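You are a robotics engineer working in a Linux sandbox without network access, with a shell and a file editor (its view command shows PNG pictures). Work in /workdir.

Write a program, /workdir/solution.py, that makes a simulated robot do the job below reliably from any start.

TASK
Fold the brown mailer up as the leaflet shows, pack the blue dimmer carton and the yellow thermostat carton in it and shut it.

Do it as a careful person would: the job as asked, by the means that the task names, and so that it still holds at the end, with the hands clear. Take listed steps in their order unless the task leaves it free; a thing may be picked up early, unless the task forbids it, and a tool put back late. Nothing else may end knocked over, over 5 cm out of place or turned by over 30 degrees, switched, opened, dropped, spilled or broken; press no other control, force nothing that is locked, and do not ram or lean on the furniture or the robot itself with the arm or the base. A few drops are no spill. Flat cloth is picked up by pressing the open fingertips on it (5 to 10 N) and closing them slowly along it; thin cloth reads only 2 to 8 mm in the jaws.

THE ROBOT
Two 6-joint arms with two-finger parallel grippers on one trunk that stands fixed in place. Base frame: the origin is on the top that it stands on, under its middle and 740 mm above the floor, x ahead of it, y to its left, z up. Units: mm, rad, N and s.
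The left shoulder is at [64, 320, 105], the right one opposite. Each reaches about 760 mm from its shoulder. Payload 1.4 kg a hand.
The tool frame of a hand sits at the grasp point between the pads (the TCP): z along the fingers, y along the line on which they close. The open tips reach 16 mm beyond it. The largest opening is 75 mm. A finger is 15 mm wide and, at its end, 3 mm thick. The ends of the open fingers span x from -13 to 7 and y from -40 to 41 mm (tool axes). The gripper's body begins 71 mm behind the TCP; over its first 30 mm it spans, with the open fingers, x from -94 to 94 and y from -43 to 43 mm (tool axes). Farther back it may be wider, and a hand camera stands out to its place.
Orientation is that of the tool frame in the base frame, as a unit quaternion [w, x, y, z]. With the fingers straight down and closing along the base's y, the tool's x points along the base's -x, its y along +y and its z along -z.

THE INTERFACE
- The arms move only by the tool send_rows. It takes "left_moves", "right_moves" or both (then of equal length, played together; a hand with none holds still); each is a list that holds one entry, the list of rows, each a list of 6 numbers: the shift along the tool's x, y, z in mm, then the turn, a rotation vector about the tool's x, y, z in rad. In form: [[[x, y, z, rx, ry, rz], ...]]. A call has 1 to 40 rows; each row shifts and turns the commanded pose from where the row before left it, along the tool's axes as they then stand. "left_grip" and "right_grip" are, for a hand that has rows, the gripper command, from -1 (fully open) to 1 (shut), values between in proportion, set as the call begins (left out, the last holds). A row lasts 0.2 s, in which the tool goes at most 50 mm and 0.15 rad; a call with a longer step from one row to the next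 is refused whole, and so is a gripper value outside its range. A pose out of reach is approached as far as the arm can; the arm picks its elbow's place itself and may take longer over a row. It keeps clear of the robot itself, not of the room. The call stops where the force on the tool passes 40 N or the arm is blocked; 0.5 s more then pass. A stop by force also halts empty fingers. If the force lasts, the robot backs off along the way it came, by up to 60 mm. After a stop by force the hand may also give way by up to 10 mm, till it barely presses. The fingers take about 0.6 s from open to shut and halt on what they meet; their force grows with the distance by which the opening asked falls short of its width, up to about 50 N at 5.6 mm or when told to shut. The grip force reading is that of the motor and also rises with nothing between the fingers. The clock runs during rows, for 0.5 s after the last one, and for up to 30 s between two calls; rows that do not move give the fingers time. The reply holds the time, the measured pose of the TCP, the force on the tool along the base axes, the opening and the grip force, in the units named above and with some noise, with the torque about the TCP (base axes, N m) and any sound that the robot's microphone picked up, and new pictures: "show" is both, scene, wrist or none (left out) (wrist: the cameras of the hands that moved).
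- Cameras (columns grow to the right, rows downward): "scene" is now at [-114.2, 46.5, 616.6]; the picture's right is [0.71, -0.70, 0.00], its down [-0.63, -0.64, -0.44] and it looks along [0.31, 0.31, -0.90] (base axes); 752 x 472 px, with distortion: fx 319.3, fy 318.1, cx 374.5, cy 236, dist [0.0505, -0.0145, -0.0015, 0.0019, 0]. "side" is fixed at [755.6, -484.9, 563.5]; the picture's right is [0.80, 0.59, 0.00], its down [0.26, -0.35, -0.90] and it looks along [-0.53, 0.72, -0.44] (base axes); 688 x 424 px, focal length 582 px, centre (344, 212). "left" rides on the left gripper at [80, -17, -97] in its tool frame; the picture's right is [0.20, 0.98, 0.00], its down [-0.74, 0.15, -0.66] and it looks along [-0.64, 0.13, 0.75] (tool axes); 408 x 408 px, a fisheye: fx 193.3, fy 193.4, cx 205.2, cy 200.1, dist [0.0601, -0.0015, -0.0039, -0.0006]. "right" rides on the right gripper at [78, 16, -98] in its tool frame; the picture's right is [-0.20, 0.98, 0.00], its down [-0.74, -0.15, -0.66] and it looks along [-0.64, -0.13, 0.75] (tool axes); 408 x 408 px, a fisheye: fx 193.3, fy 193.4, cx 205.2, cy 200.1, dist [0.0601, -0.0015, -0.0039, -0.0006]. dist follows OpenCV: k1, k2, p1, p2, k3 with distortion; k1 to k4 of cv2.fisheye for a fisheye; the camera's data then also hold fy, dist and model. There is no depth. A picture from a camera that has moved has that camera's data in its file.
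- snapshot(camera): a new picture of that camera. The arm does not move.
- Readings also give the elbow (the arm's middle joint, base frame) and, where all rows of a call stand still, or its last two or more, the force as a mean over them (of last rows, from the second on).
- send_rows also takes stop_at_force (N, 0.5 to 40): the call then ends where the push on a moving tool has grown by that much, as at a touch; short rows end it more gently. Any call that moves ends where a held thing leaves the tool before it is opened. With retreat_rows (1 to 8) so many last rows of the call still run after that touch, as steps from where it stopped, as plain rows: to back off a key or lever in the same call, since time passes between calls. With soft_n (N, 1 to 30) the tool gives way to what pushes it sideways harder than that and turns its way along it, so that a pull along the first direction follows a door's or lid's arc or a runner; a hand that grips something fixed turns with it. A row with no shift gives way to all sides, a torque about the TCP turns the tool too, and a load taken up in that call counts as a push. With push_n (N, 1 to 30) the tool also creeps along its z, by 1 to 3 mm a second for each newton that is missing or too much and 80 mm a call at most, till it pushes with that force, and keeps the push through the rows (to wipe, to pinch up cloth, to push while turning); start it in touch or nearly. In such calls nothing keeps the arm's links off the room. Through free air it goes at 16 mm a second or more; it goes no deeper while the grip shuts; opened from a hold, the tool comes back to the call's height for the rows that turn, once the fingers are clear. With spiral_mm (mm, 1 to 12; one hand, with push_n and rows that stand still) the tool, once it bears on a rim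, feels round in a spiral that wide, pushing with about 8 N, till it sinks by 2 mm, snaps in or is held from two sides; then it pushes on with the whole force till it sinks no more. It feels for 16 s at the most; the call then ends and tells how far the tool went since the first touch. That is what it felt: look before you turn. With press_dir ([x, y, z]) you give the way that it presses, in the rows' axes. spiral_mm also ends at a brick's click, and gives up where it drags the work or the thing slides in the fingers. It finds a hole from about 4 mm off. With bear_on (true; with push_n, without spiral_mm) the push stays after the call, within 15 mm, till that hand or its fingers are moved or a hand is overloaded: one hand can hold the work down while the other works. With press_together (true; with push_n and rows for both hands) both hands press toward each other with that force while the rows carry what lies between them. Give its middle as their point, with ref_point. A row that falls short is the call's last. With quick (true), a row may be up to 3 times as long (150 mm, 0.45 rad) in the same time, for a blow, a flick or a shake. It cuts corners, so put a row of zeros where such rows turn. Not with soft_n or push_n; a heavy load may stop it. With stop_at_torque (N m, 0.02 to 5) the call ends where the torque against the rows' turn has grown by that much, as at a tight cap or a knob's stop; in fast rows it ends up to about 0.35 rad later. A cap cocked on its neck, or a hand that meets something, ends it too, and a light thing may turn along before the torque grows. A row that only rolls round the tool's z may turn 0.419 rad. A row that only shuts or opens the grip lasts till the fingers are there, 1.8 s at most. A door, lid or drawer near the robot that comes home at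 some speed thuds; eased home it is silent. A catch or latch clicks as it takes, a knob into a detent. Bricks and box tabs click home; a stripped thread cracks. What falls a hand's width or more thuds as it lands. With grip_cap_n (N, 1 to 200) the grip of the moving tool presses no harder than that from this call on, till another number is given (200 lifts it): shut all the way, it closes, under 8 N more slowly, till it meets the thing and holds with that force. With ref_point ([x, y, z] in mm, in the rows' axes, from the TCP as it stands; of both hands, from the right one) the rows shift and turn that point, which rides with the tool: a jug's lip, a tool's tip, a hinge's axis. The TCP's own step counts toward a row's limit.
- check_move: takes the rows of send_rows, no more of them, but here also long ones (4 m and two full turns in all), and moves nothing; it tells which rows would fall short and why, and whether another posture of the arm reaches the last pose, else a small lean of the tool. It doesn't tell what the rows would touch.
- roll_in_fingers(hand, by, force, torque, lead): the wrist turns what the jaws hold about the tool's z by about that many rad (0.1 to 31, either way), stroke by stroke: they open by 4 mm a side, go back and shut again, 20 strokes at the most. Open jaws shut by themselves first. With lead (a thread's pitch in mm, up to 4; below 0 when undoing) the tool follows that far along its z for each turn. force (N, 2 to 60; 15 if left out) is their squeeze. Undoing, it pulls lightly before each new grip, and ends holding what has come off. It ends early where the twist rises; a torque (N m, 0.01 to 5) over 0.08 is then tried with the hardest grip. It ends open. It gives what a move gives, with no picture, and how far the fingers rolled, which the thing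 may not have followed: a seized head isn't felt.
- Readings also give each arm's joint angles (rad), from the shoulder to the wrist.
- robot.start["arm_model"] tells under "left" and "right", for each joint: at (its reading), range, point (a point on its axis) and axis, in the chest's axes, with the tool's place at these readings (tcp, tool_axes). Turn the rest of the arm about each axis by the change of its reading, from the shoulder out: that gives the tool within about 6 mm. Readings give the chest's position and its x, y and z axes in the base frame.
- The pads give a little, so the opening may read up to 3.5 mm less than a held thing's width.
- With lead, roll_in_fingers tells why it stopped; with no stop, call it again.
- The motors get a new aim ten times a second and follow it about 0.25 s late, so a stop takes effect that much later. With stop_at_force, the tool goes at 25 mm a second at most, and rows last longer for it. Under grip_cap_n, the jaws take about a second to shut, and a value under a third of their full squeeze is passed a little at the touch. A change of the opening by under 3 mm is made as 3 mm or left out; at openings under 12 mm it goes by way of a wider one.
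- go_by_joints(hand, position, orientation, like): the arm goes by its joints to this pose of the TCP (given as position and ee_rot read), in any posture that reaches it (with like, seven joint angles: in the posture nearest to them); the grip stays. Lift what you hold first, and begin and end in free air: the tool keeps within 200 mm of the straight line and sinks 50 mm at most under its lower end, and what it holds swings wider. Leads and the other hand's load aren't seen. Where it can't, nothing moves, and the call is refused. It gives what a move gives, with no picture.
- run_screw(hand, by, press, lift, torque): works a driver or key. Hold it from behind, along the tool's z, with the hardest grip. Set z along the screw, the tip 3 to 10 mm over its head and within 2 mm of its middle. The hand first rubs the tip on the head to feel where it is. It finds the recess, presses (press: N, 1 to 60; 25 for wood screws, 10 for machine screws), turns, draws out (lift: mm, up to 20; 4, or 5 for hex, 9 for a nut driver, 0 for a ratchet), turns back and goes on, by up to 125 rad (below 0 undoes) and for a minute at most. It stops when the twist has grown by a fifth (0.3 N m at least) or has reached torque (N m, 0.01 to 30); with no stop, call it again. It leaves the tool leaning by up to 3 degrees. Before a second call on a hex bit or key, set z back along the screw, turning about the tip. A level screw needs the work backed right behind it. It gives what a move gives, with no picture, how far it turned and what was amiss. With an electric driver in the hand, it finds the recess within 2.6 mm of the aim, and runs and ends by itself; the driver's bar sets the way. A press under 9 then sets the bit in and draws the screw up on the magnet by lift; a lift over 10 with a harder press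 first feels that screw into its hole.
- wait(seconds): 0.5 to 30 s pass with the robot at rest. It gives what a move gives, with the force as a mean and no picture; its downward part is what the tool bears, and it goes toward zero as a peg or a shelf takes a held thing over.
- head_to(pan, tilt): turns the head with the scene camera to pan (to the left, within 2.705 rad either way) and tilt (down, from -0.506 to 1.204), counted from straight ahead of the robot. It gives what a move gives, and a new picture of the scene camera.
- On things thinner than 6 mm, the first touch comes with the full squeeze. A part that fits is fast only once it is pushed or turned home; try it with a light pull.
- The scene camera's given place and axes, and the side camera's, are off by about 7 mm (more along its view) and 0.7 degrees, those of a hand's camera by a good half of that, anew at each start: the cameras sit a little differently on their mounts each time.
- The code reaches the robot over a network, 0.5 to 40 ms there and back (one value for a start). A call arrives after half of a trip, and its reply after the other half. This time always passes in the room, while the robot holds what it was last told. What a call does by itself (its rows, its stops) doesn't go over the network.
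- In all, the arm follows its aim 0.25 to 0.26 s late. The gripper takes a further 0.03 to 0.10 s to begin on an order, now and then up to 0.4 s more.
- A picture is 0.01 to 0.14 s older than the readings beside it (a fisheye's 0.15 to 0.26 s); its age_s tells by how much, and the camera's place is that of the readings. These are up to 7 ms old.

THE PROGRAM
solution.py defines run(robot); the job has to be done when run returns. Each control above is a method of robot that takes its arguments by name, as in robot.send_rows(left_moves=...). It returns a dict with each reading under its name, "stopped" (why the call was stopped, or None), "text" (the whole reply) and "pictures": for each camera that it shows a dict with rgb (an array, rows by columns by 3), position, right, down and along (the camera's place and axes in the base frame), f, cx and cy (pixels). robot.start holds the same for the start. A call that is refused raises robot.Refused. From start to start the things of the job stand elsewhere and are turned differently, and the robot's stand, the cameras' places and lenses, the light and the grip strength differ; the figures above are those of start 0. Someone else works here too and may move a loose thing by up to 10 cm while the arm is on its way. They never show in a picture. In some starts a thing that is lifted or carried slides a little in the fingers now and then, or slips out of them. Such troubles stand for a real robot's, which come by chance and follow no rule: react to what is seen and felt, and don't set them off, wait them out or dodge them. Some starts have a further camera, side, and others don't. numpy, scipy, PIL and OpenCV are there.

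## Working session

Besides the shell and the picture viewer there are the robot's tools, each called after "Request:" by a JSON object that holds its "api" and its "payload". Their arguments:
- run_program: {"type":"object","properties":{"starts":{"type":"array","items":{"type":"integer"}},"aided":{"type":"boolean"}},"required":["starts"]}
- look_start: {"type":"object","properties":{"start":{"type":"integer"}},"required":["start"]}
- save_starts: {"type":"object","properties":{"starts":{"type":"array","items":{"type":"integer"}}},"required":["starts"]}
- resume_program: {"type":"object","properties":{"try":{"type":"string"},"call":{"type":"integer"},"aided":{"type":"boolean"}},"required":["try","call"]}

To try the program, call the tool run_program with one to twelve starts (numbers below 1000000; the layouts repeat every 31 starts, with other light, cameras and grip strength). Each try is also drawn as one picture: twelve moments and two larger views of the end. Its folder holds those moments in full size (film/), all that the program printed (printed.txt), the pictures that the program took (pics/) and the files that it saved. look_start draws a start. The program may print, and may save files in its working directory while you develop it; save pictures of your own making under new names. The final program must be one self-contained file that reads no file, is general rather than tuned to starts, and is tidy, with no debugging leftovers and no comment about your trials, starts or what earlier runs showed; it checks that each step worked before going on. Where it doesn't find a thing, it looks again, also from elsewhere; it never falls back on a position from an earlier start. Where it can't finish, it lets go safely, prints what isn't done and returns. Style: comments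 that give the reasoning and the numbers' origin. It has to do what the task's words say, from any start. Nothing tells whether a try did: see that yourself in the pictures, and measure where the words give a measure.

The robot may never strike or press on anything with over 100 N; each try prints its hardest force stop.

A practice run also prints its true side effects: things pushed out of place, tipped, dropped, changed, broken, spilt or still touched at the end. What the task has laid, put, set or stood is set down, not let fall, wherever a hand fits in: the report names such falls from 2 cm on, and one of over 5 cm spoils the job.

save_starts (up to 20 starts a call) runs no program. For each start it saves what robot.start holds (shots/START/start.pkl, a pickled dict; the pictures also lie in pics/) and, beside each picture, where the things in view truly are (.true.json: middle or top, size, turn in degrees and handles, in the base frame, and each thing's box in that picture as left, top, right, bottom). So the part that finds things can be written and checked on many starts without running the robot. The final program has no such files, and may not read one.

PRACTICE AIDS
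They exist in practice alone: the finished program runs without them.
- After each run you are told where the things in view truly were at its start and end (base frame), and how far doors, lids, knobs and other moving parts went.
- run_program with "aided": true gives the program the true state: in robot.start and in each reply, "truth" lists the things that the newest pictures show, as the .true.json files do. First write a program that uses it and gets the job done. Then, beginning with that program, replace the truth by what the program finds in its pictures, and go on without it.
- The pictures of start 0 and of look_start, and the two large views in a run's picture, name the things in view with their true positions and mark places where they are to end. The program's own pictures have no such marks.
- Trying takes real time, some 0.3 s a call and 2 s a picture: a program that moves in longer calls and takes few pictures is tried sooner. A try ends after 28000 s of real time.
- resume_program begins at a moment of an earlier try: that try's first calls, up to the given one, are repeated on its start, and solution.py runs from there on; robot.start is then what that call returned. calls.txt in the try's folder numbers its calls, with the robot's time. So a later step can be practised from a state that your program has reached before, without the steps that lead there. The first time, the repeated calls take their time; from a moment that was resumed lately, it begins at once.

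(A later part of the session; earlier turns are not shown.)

```bash
cd /workdir && ls . src dev tmp runs && cat b.sh o.sh
```

```text
.:
__pycache__
b.sh
dev
o.sh
pics
runs
shots
solution.py
src
start0
tmp

dev:
arm.py
cal0.py
cam.py
coll.py
common.py
e1.py
e2.py
fit0.py
h0.py
h1.py
harness.py
kin.py
sheet.py
x1.py
x2.py
x3.py
x3b.py

runs:
003_start22
004_start27
005_start27
006_start27
007_start27
008_start27
009_start27
010_start27
011_start27
012_start27
013_start20
014_start20
015_start3
015_start8
016_start8

src:
a_geom.py
b2_model.py
b_flat.py
c_arm.py
d_cal.py

tmp:
a.png
b.png
cal.pkl
cal1.py
cal2.py
cal3.py
dry.py
fing.py
fing2.py
g.py
g2.py
geo.py
kfit.py
log.pkl
m0.png
m1.png
out.txt
rep.py
s.png
state80.pkl
t.py
tab.py
top.py
#!/bin/bash
# b.sh EXPERIMENT [state.pkl] : dev build
cd /workdir; cat src/*.py dev/harness.py dev/common.py > solution.py
[ -n "$2" ] && python3 -c "print('STATE='+repr(open('$2','rb').read()))" >> solution.py
cat dev/$1.py >> solution.py; python3 -m py_compile solution.py
#!/bin/bash
# o.sh [n] : out.txt of the last n runs
cd /workdir; for d in $(ls runs | sort -n | tail -${1:-1}); do echo "== $d"; cat runs/$d/out.txt; done
```

```bash
cd /workdir && cat src/a_geom.py src/b2_model.py src/b_flat.py
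```

```text
import cv2
import numpy as np
from scipy.ndimage import map_coordinates
from scipy.optimize import least_squares

RAD = np.pi / 180
UP = np.array([0., 0., 1.])


class Trouble(Exception):
    """A step could not be done; the text says which."""


# ------------------------------------------------------------------ geometry

def vec(*a):
    return np.array(a, float)


def unit(v):
    return np.asarray(v, float) / np.linalg.norm(v)


def rot(w):
    return cv2.Rodrigues(np.array(w, float))[0]


def rot_z(a):
    return rot([0, 0, a])


def rotvec(R):
    v = vec(R[2, 1] - R[1, 2], R[0, 2] - R[2, 0], R[1, 0] - R[0, 1]) / 2
    s, c = np.linalg.norm(v), (np.trace(R) - 1) / 2
    if c < -.9:
        return cv2.Rodrigues(R)[0][:, 0]
    return v * (np.arctan2(s, c) / s if s > 1e-9 else 1)


def from_quat(q):
    v = np.array(q[1:], float)
    return rot(unit(v) * 2 * np.arctan2(np.linalg.norm(v), q[0]))


def wrap(a):
    return (a + np.pi) % (2 * np.pi) - np.pi


def sind(a):
    return np.sin(np.asarray(a) * RAD)


def cosd(a):
    return np.cos(np.asarray(a) * RAD)


def tool(tilt, toward, camera):
    """Tool axes: the fingers lean by `tilt` from straight down so that their tips lead in the
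    direction `toward`; the camera side (tool x) faces `camera`. All three are in degrees."""
    upright = rot_z(camera * RAD) @ np.diag([1., -1., -1.])
    return rot(vec(sind(toward), -cosd(toward), 0) * tilt * RAD) @ upright


# ------------------------------------------------------------------ the arms' kinematics
# Link lengths and ranges are those of robot.start["arm_model"]. The wrist axes are such that
# the inverse has a closed form, so every row can be checked before it is sent.

JOINT_LOW = vec(-2.583, -1.536, .035, -1.536, -1.536, -2.059)
JOINT_HIGH = vec(3.019, 2.059, 3.054, 1.536, 1.536, 2.059)
JOINT_STIFFNESS = vec(80, 80, 80, 10, 10, 10) * 1e3      # N mm per rad, from sag under known pushes
WRIST_TO_TCP = vec(44, 0, 166.3)
TIP = vec(0, 0, 16)                      # middle of the fingertips, in tool axes


def forward(q, shoulder):
    a, b, c = np.cumsum(q[1:4])
    r = 20 + 264 * np.sin(a) + 245 * np.sin(b) - 60 * np.cos(b) + 74 * np.sin(c)
    z = 264 * np.cos(a) + 245 * np.cos(b) + 60 * np.sin(b) + 74 * np.cos(c)
    R = rot_z(q[0]) @ rot([0, c, 0]) @ rot([q[4], 0, 0]) @ rot_z(q[5])
    return shoulder + vec(r * np.cos(q[0]), r * np.sin(q[0]), z) + R @ WRIST_TO_TCP, R


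def inverse(p, R, shoulder):
    """Joint angles for a TCP pose, and the least room (rad) that they leave to a limit."""
    w = p - R @ WRIST_TO_TCP - shoulder
    q1 = np.arctan2(w[1], w[0])
    m = rot_z(-q1) @ R
    c = np.arctan2(m[0, 2], m[2, 2]) % (2 * np.pi)
    r, z = np.hypot(w[0], w[1]) - 20 - 74 * np.sin(c), w[2] - 74 * np.cos(c)
    fore, d = np.hypot(245, 60), np.hypot(r, z)
    e = np.arccos(np.clip((d * d - 264 ** 2 - fore ** 2) / (2 * 264 * fore), -1, 1))
    a = np.arctan2(r, z) - np.arctan2(fore * np.sin(e), 264 + fore * np.cos(e))
    q3 = e + np.arctan2(60, 245)
    q = vec(q1, a, q3, c - a - q3, -np.arcsin(np.clip(m[1, 2], -1, 1)), np.arctan2(m[1, 0], m[1, 1]))
    return q, min((q - JOINT_LOW).min(), (JOINT_HIGH - q).min(), (510 - d) / 100)


# ------------------------------------------------------------------ cameras

class View:
    """A picture with its lens and the best known place of its camera."""

    def __init__(self, picture):
        self.rgb = picture['rgb']
        self.fisheye = picture.get('model') == 'fisheye'
        self.dist = picture['dist']
        self.focal = vec(picture['f'], picture.get('fy', picture['f']))
        self.centre = vec(picture['cx'], picture['cy'])
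        u, _, v = np.linalg.svd(np.array([picture[k] for k in ('right', 'down', 'along')]).T)
        self.R, self.t = u @ v, np.array(picture['position'], float)
        self.smooth = cv2.GaussianBlur(self.rgb.astype(np.float32), (0, 0), .7)

    def project(self, points, shift=None):
        """Pixels of points; far outside the picture for those that the lens cannot see."""
        R, t = (self.R, self.t) if shift is None else self.shifted(shift)
        c, d = (np.asarray(points, float) - t) @ R, self.dist
        if self.fisheye:
            r = np.hypot(c[..., 0], c[..., 1]) + 1e-9
            angle = np.arctan2(r, c[..., 2])
            a2 = angle * angle
            k = angle * (1 + a2 * (d[0] + a2 * (d[1] + a2 * (d[2] + a2 * d[3])))) / r
            x, y, seen = c[..., 0] * k, c[..., 1] * k, angle < 1.3
        else:
            z = np.maximum(c[..., 2], 1e-3)
            x, y = c[..., 0] / z, c[..., 1] / z
            r2 = x * x + y * y
            k, seen = 1 + r2 * (d[0] + r2 * (d[1] + r2 * d[4])), r2 < 2.6
            x, y = (x * k + 2 * d[2] * x * y + d[3] * (r2 + 2 * x * x),
                    y * k + d[2] * (r2 + 2 * y * y) + 2 * d[3] * x * y)
        return np.where(seen[..., None], np.stack([x, y], -1) * self.focal + self.centre, -1e4)

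    def shifted(self, shift):
        """The camera's pose after a small move: three mm, then three turns as mm at 200 mm."""
        return rot(shift[3:] / 200) @ self.R, self.t + shift[:3]

    def move(self, shift):
        self.R, self.t = self.shifted(shift)

    def jacobian(self, points, normals):
        """How far the points' pixels go along `normals` for each part of a small camera move."""
        uv = self.project(points)
        return np.array([((self.project(points, e) - uv) * normals).sum(1) for e in np.eye(6) * .01]).T / .01

    def across(self, points, tangents, outward):
        """Pixels of edge points and the edge's normals in the picture, pointing outward."""
        uv = self.project(points)
        along = self.project(points + tangents) - uv
        n = np.c_[along[:, 1], -along[:, 0]]
        n /= np.linalg.norm(n, axis=1)[:, None] + 1e-9
        return uv, n * np.sign(((self.project(points + outward) - uv) * n).sum(1))[:, None]


def sample(image, uv, outside=0.):
    return map_coordinates(image, [uv[..., 1], uv[..., 0]], order=1, cval=outside)


def profiles(image, uv, normals, reach, outside=0.):
    """The image across each edge point, at every half pixel up to `reach`."""
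    s = np.arange(-reach, reach + .01, .5)
    return s, sample(image, uv[:, None] + normals[:, None] * s[:, None], outside)


def peaks(s, strength, least):
    """Where each profile's edge strength peaks (the centroid of the peak), and whether it does."""
    k, top = strength.argmax(1), strength.max(1)
    w = np.clip(strength - top[:, None] / 2, 0, None) * (abs(np.arange(len(s)) - k[:, None]) < 4)
    return (w * s).sum(1) / (w.sum(1) + 1e-9), (top > least) & (k > 0) & (k < len(s) - 1)


# ------------------------------------------------------------------ the hinged mailer

def mirrored(half):
    return half + [(-x, y) for x, y in half[::-1]]


def panel_table():
    """name: (parent, a point of the crease, direction away from it, outline), all on the flat blank.
    Side panels are named with + or - for their side."""
    ear = [(90, 63), (145, 64.5), (145, 103.5), (119.5, 117.3), (90, 119.5)]
    table = {'floor': (None, (0, 0), (0, 1), mirrored([(93.3, -59), (93.3, 59)])),
             'front': ('floor', (0, -59), (0, -1), mirrored([(90, -121.3), (90, -59)])),
             'back': ('floor', (0, 59), (0, 1), mirrored([(90, 59), (90, 122)])),
             'lid': ('back', (0, 122), (0, 1), mirrored([(82.2, 122), (82.2, 236.2)])),
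             'tuck': ('lid', (0, 236.2), (0, 1), mirrored([(77, 236.2), (77, 270), (74, 281), (66, 289), (55, 291.5)]))}
    for s, side in ((1, '+'), (-1, '-')):
        for name, parent, x, outline in (
                ('front ear', 'front', 90, [(x, -y) for x, y in ear]), ('back ear', 'back', 90, ear),
                ('outer', 'floor', 93.3, [(93.3, -60), (156.3, -60), (156.3, 60), (93.3, 60)]),
                ('top', 'outer' + side, 156.3, [(156.3, -58), (163.1, -56), (163.1, 56), (156.3, 58)]),
                ('inner', 'top' + side, 163.1, [(163.1, -56), (223, -53), (223, 53), (163.1, 56)]),
                ('wing', 'lid', 82.2, [(82.2, 124), (100, 129), (116, 143.5), (128, 160), (135.5, 173), (135.5, 208),
                                       (82.2, 227.3)])):
            table[name + side] = (parent, (s * x, 0), (s, 0), [(s * x, y) for x, y in outline])
    return table


PANELS = panel_table()
MID = 1.5                                # the creases lie in the middle of the card


def panel_frames(angles):
    """For each panel the turn and shift that take its flat points to mailer axes; angles in degrees."""
    frames = {None: (np.eye(3), np.zeros(3))}
    for name, (parent, point, away, _) in PANELS.items():
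        (R, t), point = frames[parent], vec(*point, MID)
        fold = rot(vec(away[1], -away[0], 0) * angles.get(name, 0) * RAD)
        frames[name] = (R @ fold, t + R @ (point - fold @ point))
    return frames


def on_panel(angles, name, x, y, z=MID):
    R, t = panel_frames(angles)[name]
    return R @ vec(x, y, z) + t


def springback(angle):
    """Where a crease comes to rest after it was folded this far: it gives for 15 degrees, then keeps 60 %."""
    return .6 * max(angle - 15, 0)


def crease_torque(angle, length):
    """N mm that hold a crease of this length at an angle beyond any that it had before."""
    return .035 * length * (angle - springback(angle))


# ------------------------------------------------------------------ the flat blank
# Mailer axes: origin under the middle of the floor panel, X along the front wall, Y toward the
# lid. Sizes (mm) are measured on the blank; the card is 3 mm thick.

# Free edges of the +X half; None breaks the line at slits and tabs, which show badly.
OUTLINE = [(10, -121.3), (90, -121.3), None, (91, -119.5), (119.5, -117.3), (145, -103.5), (145, -64.5), None,
           (147, -60), (156, -60), None, (163, -56), (223, -53), (223, -42), None, (223, -18), (223, 18), None,
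           (223, 42), (223, 53), (163, 56), None, (156, 60), (147, 60), None, (145, 64.5), (145, 103.5),
           (119.5, 117.3), None, (100, 129), (116, 143.5), (128, 160), (135.5, 173), (135.5, 208), (83, 227), None,
           (77, 238), (77, 270), (74, 281), (66, 289), (55, 291.5), (0, 291.5)]
SLOTS = [(84.2, 18), (84.2, 43), (89.3, 43), (89.3, 18), (84.2, 18), None,
         (84.2, -43), (84.2, -18), (89.3, -18), (89.3, -43), (84.2, -43)]


def edge_points(line, spacing=4):
    """Points and outward normals along a line of the +X half and its mirror image."""
    out = []
    for a, b in zip(line, line[1:]):
        if a and b:
            a, b = vec(*a, 0), vec(*b, 0)
            n = max(1, int(np.linalg.norm(b - a) / spacing))
            out += [np.r_[a + (b - a) * (i + .5) / n, np.cross(unit(b - a), UP)] for i in range(n)]
    out = np.vstack([out, np.array(out) * [-1, 1, 1, -1, 1, 1]])
    return out[:, :3], out[:, 3:]


RIM, WITH_SLOTS = edge_points(OUTLINE), edge_points(OUTLINE + [None] + SLOTS)


def placed(pose, points):
    """Base-frame places of points given in mailer axes; pose is (x, y, yaw)."""
    return np.asarray(points, float) @ rot_z(pose[2]).T + vec(pose[0], pose[1], 0)


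def redness(view):
    """log(R/G): above 0.1 on card, below -0.06 on the green top, whatever the shade."""
    return np.log((view.smooth[..., 0] + 6) / (view.smooth[..., 1] + 6))


def cardness(view):
    """+1 on card, -1 on the green top, 0 on whatever else may hide either."""
    red, (r, g, b) = redness(view), np.moveaxis(view.smooth + 6, 2, 0)
    return ((red > .1) & (red < .5) & (g > b * 1.05) & (g > 35)) * 1. - ((red < -.06) & (g > b) & (g > 35))


def outline_probes(depth):
    """Points (mailer axes) `depth` inside and outside the blank's outline, and +1 or -1 for each."""
    points, out = RIM[0][::2], RIM[1][::2]
    return np.vstack([points - out * depth, points + out * depth]), np.repeat([1., -1.], len(points))


def aim_camera(view, pose):
    """Turn a hand's camera, which may be read 10 degrees wrong, to where the blank's outline matches best."""
    card, (points, signs) = cv2.GaussianBlur(cardness(view), (0, 0), 2), outline_probes(7)
    points, span = placed(pose, points), np.arange(-12, 13, 1.5)
    turns = [np.r_[0, 0, 0, view.R @ vec(a, b, c) * RAD * 200] for a in span for b in span for c in (-6, -3, 0, 3, 6)]
    view.move(max(turns, key=lambda turn: sample(card, view.project(points, turn)) @ signs))


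def fit_camera(view, pose, reaches=(12, 7, 4, 3, 2.5)):
    """Move a view's camera till the flat blank at `pose` lies on its outline in the picture.
    Gives the information matrix of that camera pose, or None where too little shows."""
    red, turn = redness(view), rot_z(pose[2])
    for reach in reaches:
        flat, out = RIM if reach > 5 else WITH_SLOTS
        points, out = placed(pose, flat), out @ turn.T
        points[:, 2] = np.where(((view.t - points) * out).sum(1) > 0, 0, 3)   # near edges show their foot
        uv, n = view.across(points, np.cross(UP, out), out)
        s, v = profiles(red, uv, n, reach + 2)
        lit = profiles(view.smooth[..., 1], uv, n, reach + 2)[1] > 30
        step = (v[:, 2:-6] - v[:, 6:-2]) * (v[:, :-8] > .1) * (v[:, 8:] < -.06) * lit[:, 8:]
        d, ok = peaks(s[4:-4], step, .1)
        if ok.sum() < 40:
            return None
        points, n, goal = points[ok], n[ok], (uv + n * d[:, None])[ok]
        for _ in range(4):
            miss, J = ((view.project(points) - goal) * n).sum(1), view.jacobian(points, n)
            w = 1 / (1 + (miss / (reach / 4)) ** 2)
            info = J.T @ (J * w[:, None])
            view.move(-np.linalg.solve(info + np.eye(6) * 1e-3, J.T @ (w * miss)))
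    return info if (abs(miss) < 1).sum() > 60 and np.median(abs(miss)) < .5 else None


def finger_edges():
    """Points, tangents and outward normals (tool axes) of the open fingers' outline as their camera sees it."""
    outer, inner = np.arange(12., -47, -2), np.arange(12., -23, -2)
    lines = [(np.c_[0 * outer + 6, np.interp(outer, [-48, -12, 13], [59.1, 44.15, 39.7]), outer], 1),
             (np.c_[np.interp(inner, [-24, -8, 0, 6, 13], [-35.1, -23.9, -18.4, -13, -6.7]), 0 * inner + 37.5, inner], -1)]
    half = np.vstack([np.c_[p, np.gradient(p, axis=0), np.tile([0, out, 0], (len(p), 1))] for p, out in lines])
    both = np.vstack([half, half * np.tile([1, -1, 1], 3)])
    return both[:, :3], both[:, 3:6], both[:, 6:]


def fit_mount(views, R, t):
    """A hand camera's true pose in tool axes, from where the open fingers show in its pictures.
    The given pose (R, t) is off by some 3.5 mm and 0.3 degrees, which sets the weights."""
    view, (points, tangents, out) = views[0], finger_edges()
    grey = np.max([v.smooth.mean(2) for v in views], 0)      # only the fingers are dark in all
    kept, view.R, view.t = (view.R, view.t), R, t
    total, prior = np.zeros(6), np.diag(vec(7, 7, 7, 1.7, 1.7, 1.7) ** -2.)
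    for reach in (14, 10, 7, 5, 4, 3, 2.5, 2.5):
        uv, n = view.across(points, tangents, out)
        s, v = profiles(grey, uv, n, reach + 1)
        d, ok = peaks(s[2:-2], (v[:, 4:] - v[:, :-4]) * (v[:, :-4] < 100), 14)
        goal = uv + n * d[:, None]
        for _ in range(3):
            miss, J = ((view.project(points) - goal) * n).sum(1), view.jacobian(points, n)
            w = ok / (1 + (miss / (reach / 5)) ** 2) / 6
            shift = -np.linalg.solve(J.T @ (J * w[:, None]) + prior, J.T @ (w * miss) + prior @ total)
            total += shift
            view.move(shift)
    mount, (view.R, view.t) = (view.R, view.t), kept
    return mount if (ok & (abs(miss) < 1)).mean() > .6 else (R, t)
```

```bash
cd /workdir && cat src/c_arm.py src/d_cal.py dev/harness.py dev/common.py dev/x3.py dev/coll.py dev/sheet.py tmp/dry.py
```

```text
# ------------------------------------------------------------------ moving

class Arm:
    """One arm. A `pose` is (fingertip middle, tool axes) as they truly lie in the base frame."""

    def __init__(self, name, start):
        self.name, self.side = name, 1 if name == 'right' else -1
        self.shoulder = vec(60, -300 * self.side, 105)
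        self.offset = np.zeros(9)              # true less read: six joint angles, the shoulder's place
        self.read(start)
        self.command = self.reading
        view = View(start['pictures'][name])
        p, R = self.reading
        self.given_mount = self.mount = (R.T @ view.R, R.T @ (view.t - p))

    def read(self, reply):
        if self.name + '_position' in reply:
            self.reading = (vec(*reply[self.name + '_position']), from_quat(reply[self.name + '_ee_rot']))
            self.force = vec(*reply.get(self.name + '_mean force', reply[self.name + '_wrist_force']))
            self.opening = reply[self.name + '_gripper_width']

    def joints(self, read=None):
        return inverse(*(read or self.reading), self.shoulder)[0]

    def true_tcp(self, q, offset):
        return forward(q + offset[:6], self.shoulder + offset[6:])

    def pose_at(self, q):
        p, R = self.true_tcp(q, self.offset)
        return p + R @ TIP, R

    def pose(self):
        return self.pose_at(self.joints())

    def aim(self):
        return self.pose_at(self.joints(self.command))

    def solve(self, pose):
        """The joint readings that put the hand at a pose, and their room to the limits."""
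        p, R = pose[0] - pose[1] @ TIP, pose[1]
        q, room = inverse(p, R, self.shoulder + self.offset[6:])
        q = q - self.offset[:6]
        if np.linalg.norm(self.true_tcp(q, self.offset)[0] - p) > 1:
            return q, room
        return q, inverse(*forward(q, self.shoulder), self.shoulder)[1]

    def loaded(self, pose, force):
        """The pose to command so that the fingertips, at `pose`, press with `force` (N). The joints are
        springs; across the fingers the hand gives 5 mm for each newton, far too much to leave out."""
        q = self.solve(pose)[0]
        tip = self.pose_at(q)[0]
        torque = np.array([(self.pose_at(q + e)[0] - tip) @ force for e in np.eye(6) * 1e-4]) / 1e-4
        return self.pose_at(q + torque / JOINT_STIFFNESS)

    def camera_at(self, q, offset):
        p, R = self.true_tcp(q, offset)
        return R @ self.mount[0], p + R @ self.mount[1]


class Body:
    """Both arms and the cameras."""

    def __init__(self, robot):
        self.robot = robot
        self.left, self.right = self.arms = [Arm(name, robot.start) for name in ('left', 'right')]

    def take(self, reply):
        for arm in self.arms:
            arm.read(reply)
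        return reply

    def move(self, paths, step=25, rest=1, grip=None, swing=False, **options):
        """Take each arm of `paths` through its poses, at `step` mm a row, then stand for `rest` rows.
        The way between two poses is straight, or by the joints with `swing`. Gives why it stopped, or None."""
        paths = {arm: list(p) if isinstance(p, list) else [p] for arm, p in paths.items()}
        legs = max(1, *map(len, paths.values()))
        paths = {arm: ([arm.aim()] + p + (p[-1:] or [arm.aim()]) * legs) for arm, p in paths.items()}
        track = {arm: [] for arm in paths}
        for k in range(legs):
            n = max(max(np.linalg.norm(p[k + 1][0] - p[k][0]) / step * (1.25 if swing else 1),
                        np.linalg.norm(rotvec(p[k][1].T @ p[k + 1][1])) / .11) for p in paths.values())
            parts = np.linspace(0, 1, max(1, int(np.ceil(n))) + 1)[1:]
            for arm, p in paths.items():
                (a, A), (b, B) = p[k], p[k + 1]
                if swing:
                    qa, (qb, room) = arm.solve((a, A))[0], arm.solve((b, B))
                    solved = [(qa + (qb - qa) * u, room) for u in parts]
                else:
                    solved = [arm.solve((a + (b - a) * u, A @ rot(rotvec(A.T @ B) * u))) for u in parts]
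                if min(room for _, room in solved) < .003:
                    raise Trouble(f'the {arm.name} hand cannot reach {b.round()}')
                track[arm] += [forward(q, arm.shoulder) for q, _ in solved]
        for arm in track:
            track[arm] += track[arm][-1:] * rest
        for arm, width in (grip or {}).items():
            options[arm.name + '_grip'] = float(np.clip(1 - width / 37.5, -1, 1))
        return self.send(track, options)

    def send(self, track, options):
        count = len(next(iter(track.values())))
        for first in range(0, count, 40):
            for arm, poses in track.items():
                rows = []
                for p, R in poses[first:first + 40]:
                    p0, R0 = arm.command
                    rows.append(np.r_[R0.T @ (p - p0), rotvec(R0.T @ R)].round(6).tolist())
                    arm.command = (p, R)
                options[arm.name + '_moves'] = [rows]
            reply = self.take(self.robot.send_rows(**options))
            stop = reply['stopped'] or ('out of reach' in reply['text'] and 'out of reach')
            if stop:
                for arm in track:
                    arm.command = arm.reading
                return stop
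        return None

    def hand_view(self, arm):
        """A new picture of a hand's camera, placed by the calibrated arm."""
        view = View(self.robot.snapshot(camera=arm.name)['pictures'][arm.name])
        view.R, view.t = arm.camera_at(arm.joints(), arm.offset)
        return view


# ------------------------------------------------------------------ calibration on the flat blank

AHEAD = vec(0, .46, 1.28, 1.40, 0, 0)     # joint angles: the hand points down, 340 mm ahead


class Survey:
    """Finds the arms' joint offsets and the head camera's true place from pictures of the flat
    blank: it is a large, flat target of known shape that every camera can see."""

    def __init__(self, body):
        self.body, self.poses, self.looks = body, [], []
        self.head_shift = np.zeros(6)

    def add(self, view, arm=None, q=None):
        """Enter a picture of the blank at its newest place. Tells whether the outline was found."""
        given = (view.R, view.t) if arm is None else None
        if arm is None:
            view.move(self.head_shift)
        pose = self.poses[-1]
        info = fit_camera(view, pose)
        if info is None:
            return False
        # Edges are found to some 0.7 px; the joints' play lets a hand's camera wander by 1.2 mm more.
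        spread = np.linalg.inv(info + np.eye(6) * 1e-4) * .5 + np.eye(6) * (1.5 if arm else .1)
        back = rot_z(-pose[2])
        self.looks.append((arm, q, given, len(self.poses) - 1, back @ view.R, back @ (view.t - placed(pose, [0, 0, 0])),
                           np.linalg.cholesky(np.linalg.inv(spread)).T))
        return True

    def solve(self):
        arms = self.body.arms

        def misfit(x):
            offsets, head, poses = x[:18].reshape(2, 9), x[18:24], x[24:].reshape(-1, 3)
            out = [head / [7, 7, 7, 2.5, 2.5, 2.5], ((poses - self.poses) / [50, 50, .2]).ravel()]
            for arm, offset in zip(arms, offsets):
                # The hand lies 2 to 6 degrees off its reading, yet straight ahead only some millimetres.
                drift = arm.true_tcp(AHEAD, offset)[0] - forward(AHEAD, arm.shoulder)[0]
                out += [offset[:6] / RAD / [.6, .6, .6, 3.5, 3.5, 3.5], drift / 5]
            for arm, q, given, k, R, t, weight in self.looks:
                if arm:
                    A, a = arm.camera_at(q, offsets[arms.index(arm)])
                else:
                    A, a = rot(head[3:] / 200) @ given[0], given[1] + head[:3]
                miss = weight @ np.r_[a - placed(poses[k], t), rotvec(A @ (rot_z(poses[k, 2]) @ R).T) * 200]
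                out.append(miss / (1 + miss @ miss / 25) ** .25)      # a wrong match counts for less
            return np.concatenate(out)

        x = np.r_[arms[0].offset, arms[1].offset, self.head_shift, np.ravel(self.poses)]
        x = least_squares(misfit, x, x_scale='jac', max_nfev=15).x
        arms[0].offset, arms[1].offset, self.head_shift = x[:9], x[9:18], x[18:24]
        self.poses = list(x[24:].reshape(-1, 3))

    def survey(self, arm, poses):
        """Picture the blank from several poses of one hand, whose fingers are open."""
        views = []
        for pose in poses:
            self.body.move({arm: pose}, swing=True, rest=2, grip={arm: 75})
            views.append((self.body.hand_view(arm), arm.joints()))
        if arm.mount is arm.given_mount:
            arm.mount = fit_mount([view for view, _ in views], *arm.mount)
        found = 0
        for view, q in views:
            view.R, view.t = arm.camera_at(q, arm.offset)
            if sum(look[0] is arm for look in self.looks) < 2:
                aim_camera(view, self.poses[-1])
            if self.add(view, arm, q):
                found += 1
                self.solve()
        return found


# ================================================================== DEV HARNESS
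import pickle, time, traceback
np.set_printoptions(precision=1, suppress=True, linewidth=220)
_OUT = open('out.txt', 'w')
def P(*a): print(*a, file=_OUT, flush=True)
class Spy:
    def __init__(s, robot):
        s._r = robot; s.start = robot.start; s.Refused = robot.Refused; s.T = {}; s.log = []; s.n = 0; s.t = 0; s.body = None; s.tag = ''
        s.note('start', {}, robot.start)
    def note(s, name, k, r):
        s.t = r.get('t', s.t)
        if r.get('truth'):
            s.T = {t['name'].replace('brown mailer ', ''): t for t in r['truth']}
            if 'brown mailer' in s.T: s.M = s.T['brown mailer']
        cm = {a.name: (a.command, a.offset.copy(), a.mount) for a in s.body.arms} if s.body else None
        s.log.append(dict(n=s.n, name=name, tag=s.tag, args={a: b for a, b in k.items() if 'moves' not in a}, reply=dict(r), cmd=cm))
        if r.get('stopped') or 'out of reach' in r.get('text', ''):
            P(f'  !! call {s.n} {s.tag}:', (r.get('stopped') or [l for l in r['text'].split('\n') if 'reach' in l][0])[:260])
        for l in r.get('text', '').split('\n'):
            if any(w in l for w in ('sound', 'click', 'heard', 'thud')): P(f'  ~~ call {s.n} {s.tag}:', l[:160])
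    def __getattr__(s, name):
        def f(**k):
            r = getattr(s._r, name)(**k); s.n += 1; s.note(name, k, r); return r
        return f
    def pose(s): return vec(*s.M['centre'][:2], s.M['yaw'] * RAD)
    def ang(s, n): return s.T[n]['now'] if n in s.T else float('nan')
    def hinges(s):
        sh = lambda n: ''.join(w[0] for w in n.split())
        return ' '.join(f"{sh(n)}={v['now']:.0f}" for n, v in sorted(s.T.items()) if abs(v.get('now', 0)) > 1.5)
    def rep(s, tag, *arms):
        t = f'{s.n} {tag}:'
        if hasattr(s, 'M'):
            m = s.pose(); Rm = rot_z(m[2]); c = vec(m[0], m[1], 0)
            for a in arms:
                p = a.pose()[0]
                t += f" {a.name[0]} {Rm.T @ (p - c)} e{Rm.T @ (p - a.aim()[0])} F{Rm.T @ a.force} w{a.opening:.0f}"
            t += f" | M{s.M['centre'][:2]} {s.M['yaw']} t{s.M['tilt']} " + s.hinges()
        P(t)
def main(f):
    def run(robot):
        spy = Spy(robot); t0 = time.process_time()
        try: f(spy)
        except Exception as e: P(traceback.format_exc()[-900:]); print('EXC', e)
        P(f'calls {spy.n} t {spy.t} cpu {time.process_time() - t0:.0f}')
        pickle.dump(spy.log, open('log.pkl', 'wb'))
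    return run
def parks(b): return {a:(vec(230,-a.side*400,110),tool(10,-a.side*30,180)) for a in b.arms}
def survey_poses(arm,pose,count):
    mid=placed(pose,[0,30,0]); out=[]
    for dx,dy,z,tilt,turn,cam in [(50,0,100,10,0,0),(20,70,70,30,-50,40),(80,-50,80,25,70,70),(60,60,100,15,60,-10),(0,-40,60,35,-20,20),(90,10,60,20,-80,80)][:count]:
        p=vec(np.clip(mid[0],200,260)+dx,arm.side*np.clip(arm.side*mid[1]+dy,-260,80),z)
        az=np.arctan2(*(p-arm.shoulder)[1::-1])/RAD
        for extra in range(0,60,10):
            T=tool(tilt+extra/2,az+arm.side*turn*(1-extra/60),180+arm.side*cam*(1-extra/60))
            if arm.solve((p,T))[1]>.1: out.append((p,T)); break
    return out
def drag(r,b,m,goal):
    G=vec(0,35,0); turn=wrap(goal[2]-m[2]); g0,g1=placed(m,G),placed(goal,G)
    paths={}
    for a in b.arms:
        d=rot_z(-turn/2)@vec(0,-a.side*115,0)
        pts=[g0+(g1-g0)*u+rot_z(turn*u)@d for u in np.linspace(0,1.12,8)]
        pts.append(pts[-1]+unit(pts[-1]-pts[-2])*15)
        def T(p):
            v=p-a.shoulder; return tool(np.clip((np.hypot(*v[:2])-250)/5,8,45),np.arctan2(v[1],v[0])/RAD,180+a.side*35)
        paths[a]=[(p*[1,1,0]-7*UP,T(p)) for p in pts]
    b.move({a:(p[0][0]+70*UP,p[0][1]) for a,p in paths.items()},swing=True,grip={a:0 for a in b.arms})
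    b.move({a:(p[0][0]+22*UP,p[0][1]) for a,p in paths.items()},rest=0)
    b.move({a:p[0] for a,p in paths.items()},step=5)
    b.move({a:p[1:] for a,p in paths.items()},step=20); r.rep('drag',*b.arms)
    b.move({a:(a.pose()[0]+50*UP,p[-1][1]) for a,p in paths.items()})
def prepare(r,goal):
    b=r.body=Body(r); L,R=b.arms
    b.move(parks(b),swing=True,grip={L:75,R:75})
    S=Survey(b); S.poses.append(r.pose())
    def scene(): return View(b.take(r.head_to(pan=0.,tilt=1.15))['pictures']['scene'])
    def rp(): P(L.offset/([RAD]*6+[1]*3),R.offset/([RAD]*6+[1]*3),S.head_shift,(S.poses[-1]-r.pose())*[1,1,1/RAD])
    P('scene',S.add(scene()))
    for a in b.arms:
        P(a.name,S.survey(a,survey_poses(a,S.poses[-1],3))); b.move({a:parks(b)[a]},swing=True); rp()
    for k in range(7):
        m=r.pose(); G=vec(0,35,0); turn=wrap(goal[2]-m[2]); d=placed(goal,G)-placed(m,G)
        if abs(turn)<4*RAD and np.linalg.norm(d)<15: break
        sub=vec(0,0,m[2]+np.clip(turn,-70*RAD,70*RAD)); sub[:2]=(placed(m,G)+d*min(1,150/np.linalg.norm(d))-placed(sub,G))[:2]
        drag(r,b,m,sub)
    b.move(parks(b),swing=True,grip={L:75,R:75})
    v=scene(); S.poses.append(r.pose()); P('scene',S.add(v))
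    for a in b.arms:
        P(a.name,S.survey(a,survey_poses(a,S.poses[-1],6))); b.move({a:parks(b)[a]},swing=True); rp()
    return b,S
def dump(r,b,S=None):
    st=dict(n=r.n,M=r.M,arms=[(a.offset,a.mount,a.command) for a in b.arms],head=S.head_shift if S else getattr(b,'head_shift',None))
    pickle.dump(st,open(f'state{r.n}.pkl','wb')); P('STATE',r.n)
def restore(r):
    st=pickle.loads(STATE); s=dict(r.start); s['pictures']={h:dict(rgb=np.zeros((9,9,3),np.uint8),dist=[0]*5,f=1,cx=0,cy=0,right=[1,0,0],down=[0,1,0],along=[0,0,1],position=[0,0,0]) for h in('left','right')}
    r.start=s; b=r.body=Body(r); r.n=st['n']; r.M=st['M']; b.head_shift=st['head']
    for a,(o,m,c) in zip(b.arms,st['arms']): a.offset,a.mount,a.command=o,m,c
    return b
def ex(r):
    b,S=prepare(r,vec(230,0,-90*RAD))
    b.take(r.wait(seconds=.5)); dump(r,b,S)
run=main(ex)
# rough collision model of the hand and arm (dev only): spheres (x,y,z,r) in tool axes
import numpy as np
def hand_spheres(w):
    S=[]
    for z in np.arange(14,-72,-5.):
        t=np.interp(z,[-60,-48,-12,16],[26,21.6,6.6,2]); x0=np.interp(z,[-71,-55,-45,-24,0,6,16],[-80,-70,-55,-35,-18,-13,-4]); r=t/2
        for x in np.linspace(x0+r,6-r,max(2,int((6-x0)/max(5,r*1.3)))):
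            for s in(1,-1): S.append((x,s*(w/2+r),z,r))
    nf=len(S)
    for x in np.arange(-80,-5,18.):
        for y in(-30,-10,10,30): S.append((x,y,-85,14))
    for z in np.arange(-110,-170,-15.): S.append((-44,0,z,31))
    for u in np.linspace(0,1,9): S.append((-15+95*u,0,-135+22*u,10))
    for y in(-16,0,16): S.append((80,y,-108,16))
    return np.array(S),nf
# contact sheet of a run's pictures: sheet.py run cam1,cam2 [first last] [scale] [cols]
import sys,glob,cv2,numpy as np,os
run=sys.argv[1]
if run=='L': run=sorted(glob.glob('runs/*'),key=lambda d:int(os.path.basename(d).split('_')[0]))[-1]
elif not run.startswith('runs'): run=glob.glob('runs/%03d_*'%int(run))[0]
cams=sys.argv[2].split(',');a,b=(int(sys.argv[3]),int(sys.argv[4])) if len(sys.argv)>3 else (1,9999)
Hh=int(sys.argv[5]) if len(sys.argv)>5 else 300; Wd=int(sys.argv[6]) if len(sys.argv)>6 else 1500
fs=[f for f in sorted(glob.glob(run+'/pics/*.png')) if os.path.basename(f)[:-4].split('_')[1] in cams and a<=int(os.path.basename(f).split('_')[0])<=b]
if cams==['film']: fs=sorted(glob.glob(run+'/film/*.png'))[a:b+1]
rows=[[]];w=0
for f in fs:
    im=cv2.imread(f)
    if 'CROP' in os.environ and im.shape[1]>500:
        x0,y0,x1,y1=map(int,os.environ['CROP'].split(','));im=im[y0:y1,x0:x1]
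    im=(255*(im/255.)**.8).astype(np.uint8)
    im=cv2.resize(im,(im.shape[1]*Hh//im.shape[0],Hh),interpolation=cv2.INTER_AREA if Hh<im.shape[0] else cv2.INTER_CUBIC);cv2.putText(im,os.path.basename(f)[:-4],(3,14),0,.5,(0,255,255),1)
    if w+im.shape[1]>Wd: rows.append([]);w=0
    rows[-1].append(im);w+=im.shape[1]
rows=[np.hstack(r) for r in rows if r];W=max(r.shape[1] for r in rows)
cv2.imwrite('tmp/s.png',np.vstack([np.pad(r,((0,0),(0,W-r.shape[1]),(0,0))) for r in rows]));print(len(fs))
# dry run against an ideal robot: checks code, reach and row limits. dry.py START [x y yaw]
import sys,pickle,json,glob,os,numpy as np
sys.path.insert(0,'/workdir'); os.chdir('/workdir/tmp')
import solution as S
from scipy.spatial.transform import Rotation as Rot
class Fake:
    class Refused(Exception): pass
    def __init__(s,st):
        s.start=pickle.load(open(f'../shots/{st}/start.pkl','rb')); s.start['truth']=json.load(open(f'../shots/{st}/pics/000_scene.true.json'))['things']
        if len(sys.argv)>2:
            m=[t for t in s.start['truth'] if t['name']=='brown mailer'][0]; m['centre'][:2]=map(float,sys.argv[2:4]); m['yaw']=float(sys.argv[4])
        s.cur=dict(s.start); s.cur['stopped']=None; s.cur['text']=''; s.track=[]
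    def send_rows(s,**k):
        for h in('left','right'):
            if h+'_moves' in k:
                p=np.array(s.cur[h+'_position'],float);R=S.from_quat(s.cur[h+'_ee_rot']); assert len(k[h+'_moves'][0])<=40
                if h+'_grip' in k: s.cur[h+'_gripper_width']=37.5*(1-k[h+'_grip'])
                for r in k[h+'_moves'][0]:
                    assert np.linalg.norm(r[:3])<=50 and np.linalg.norm(r[3:])<=.15,r
                    p=p+R@r[:3];R=R@S.rot(r[3:])
                q=Rot.from_matrix(R).as_quat(); s.cur[h+'_position']=list(p); s.cur[h+'_ee_rot']=[q[3],*q[:3]]
        return dict(s.cur)
    def __getattr__(s,n): return lambda **k:dict(s.cur)
S.run(Fake(int(sys.argv[1])))
t=open('out.txt').read().split('\n'); print('\n'.join(t[-int(os.environ.get('N',8)):]))
```

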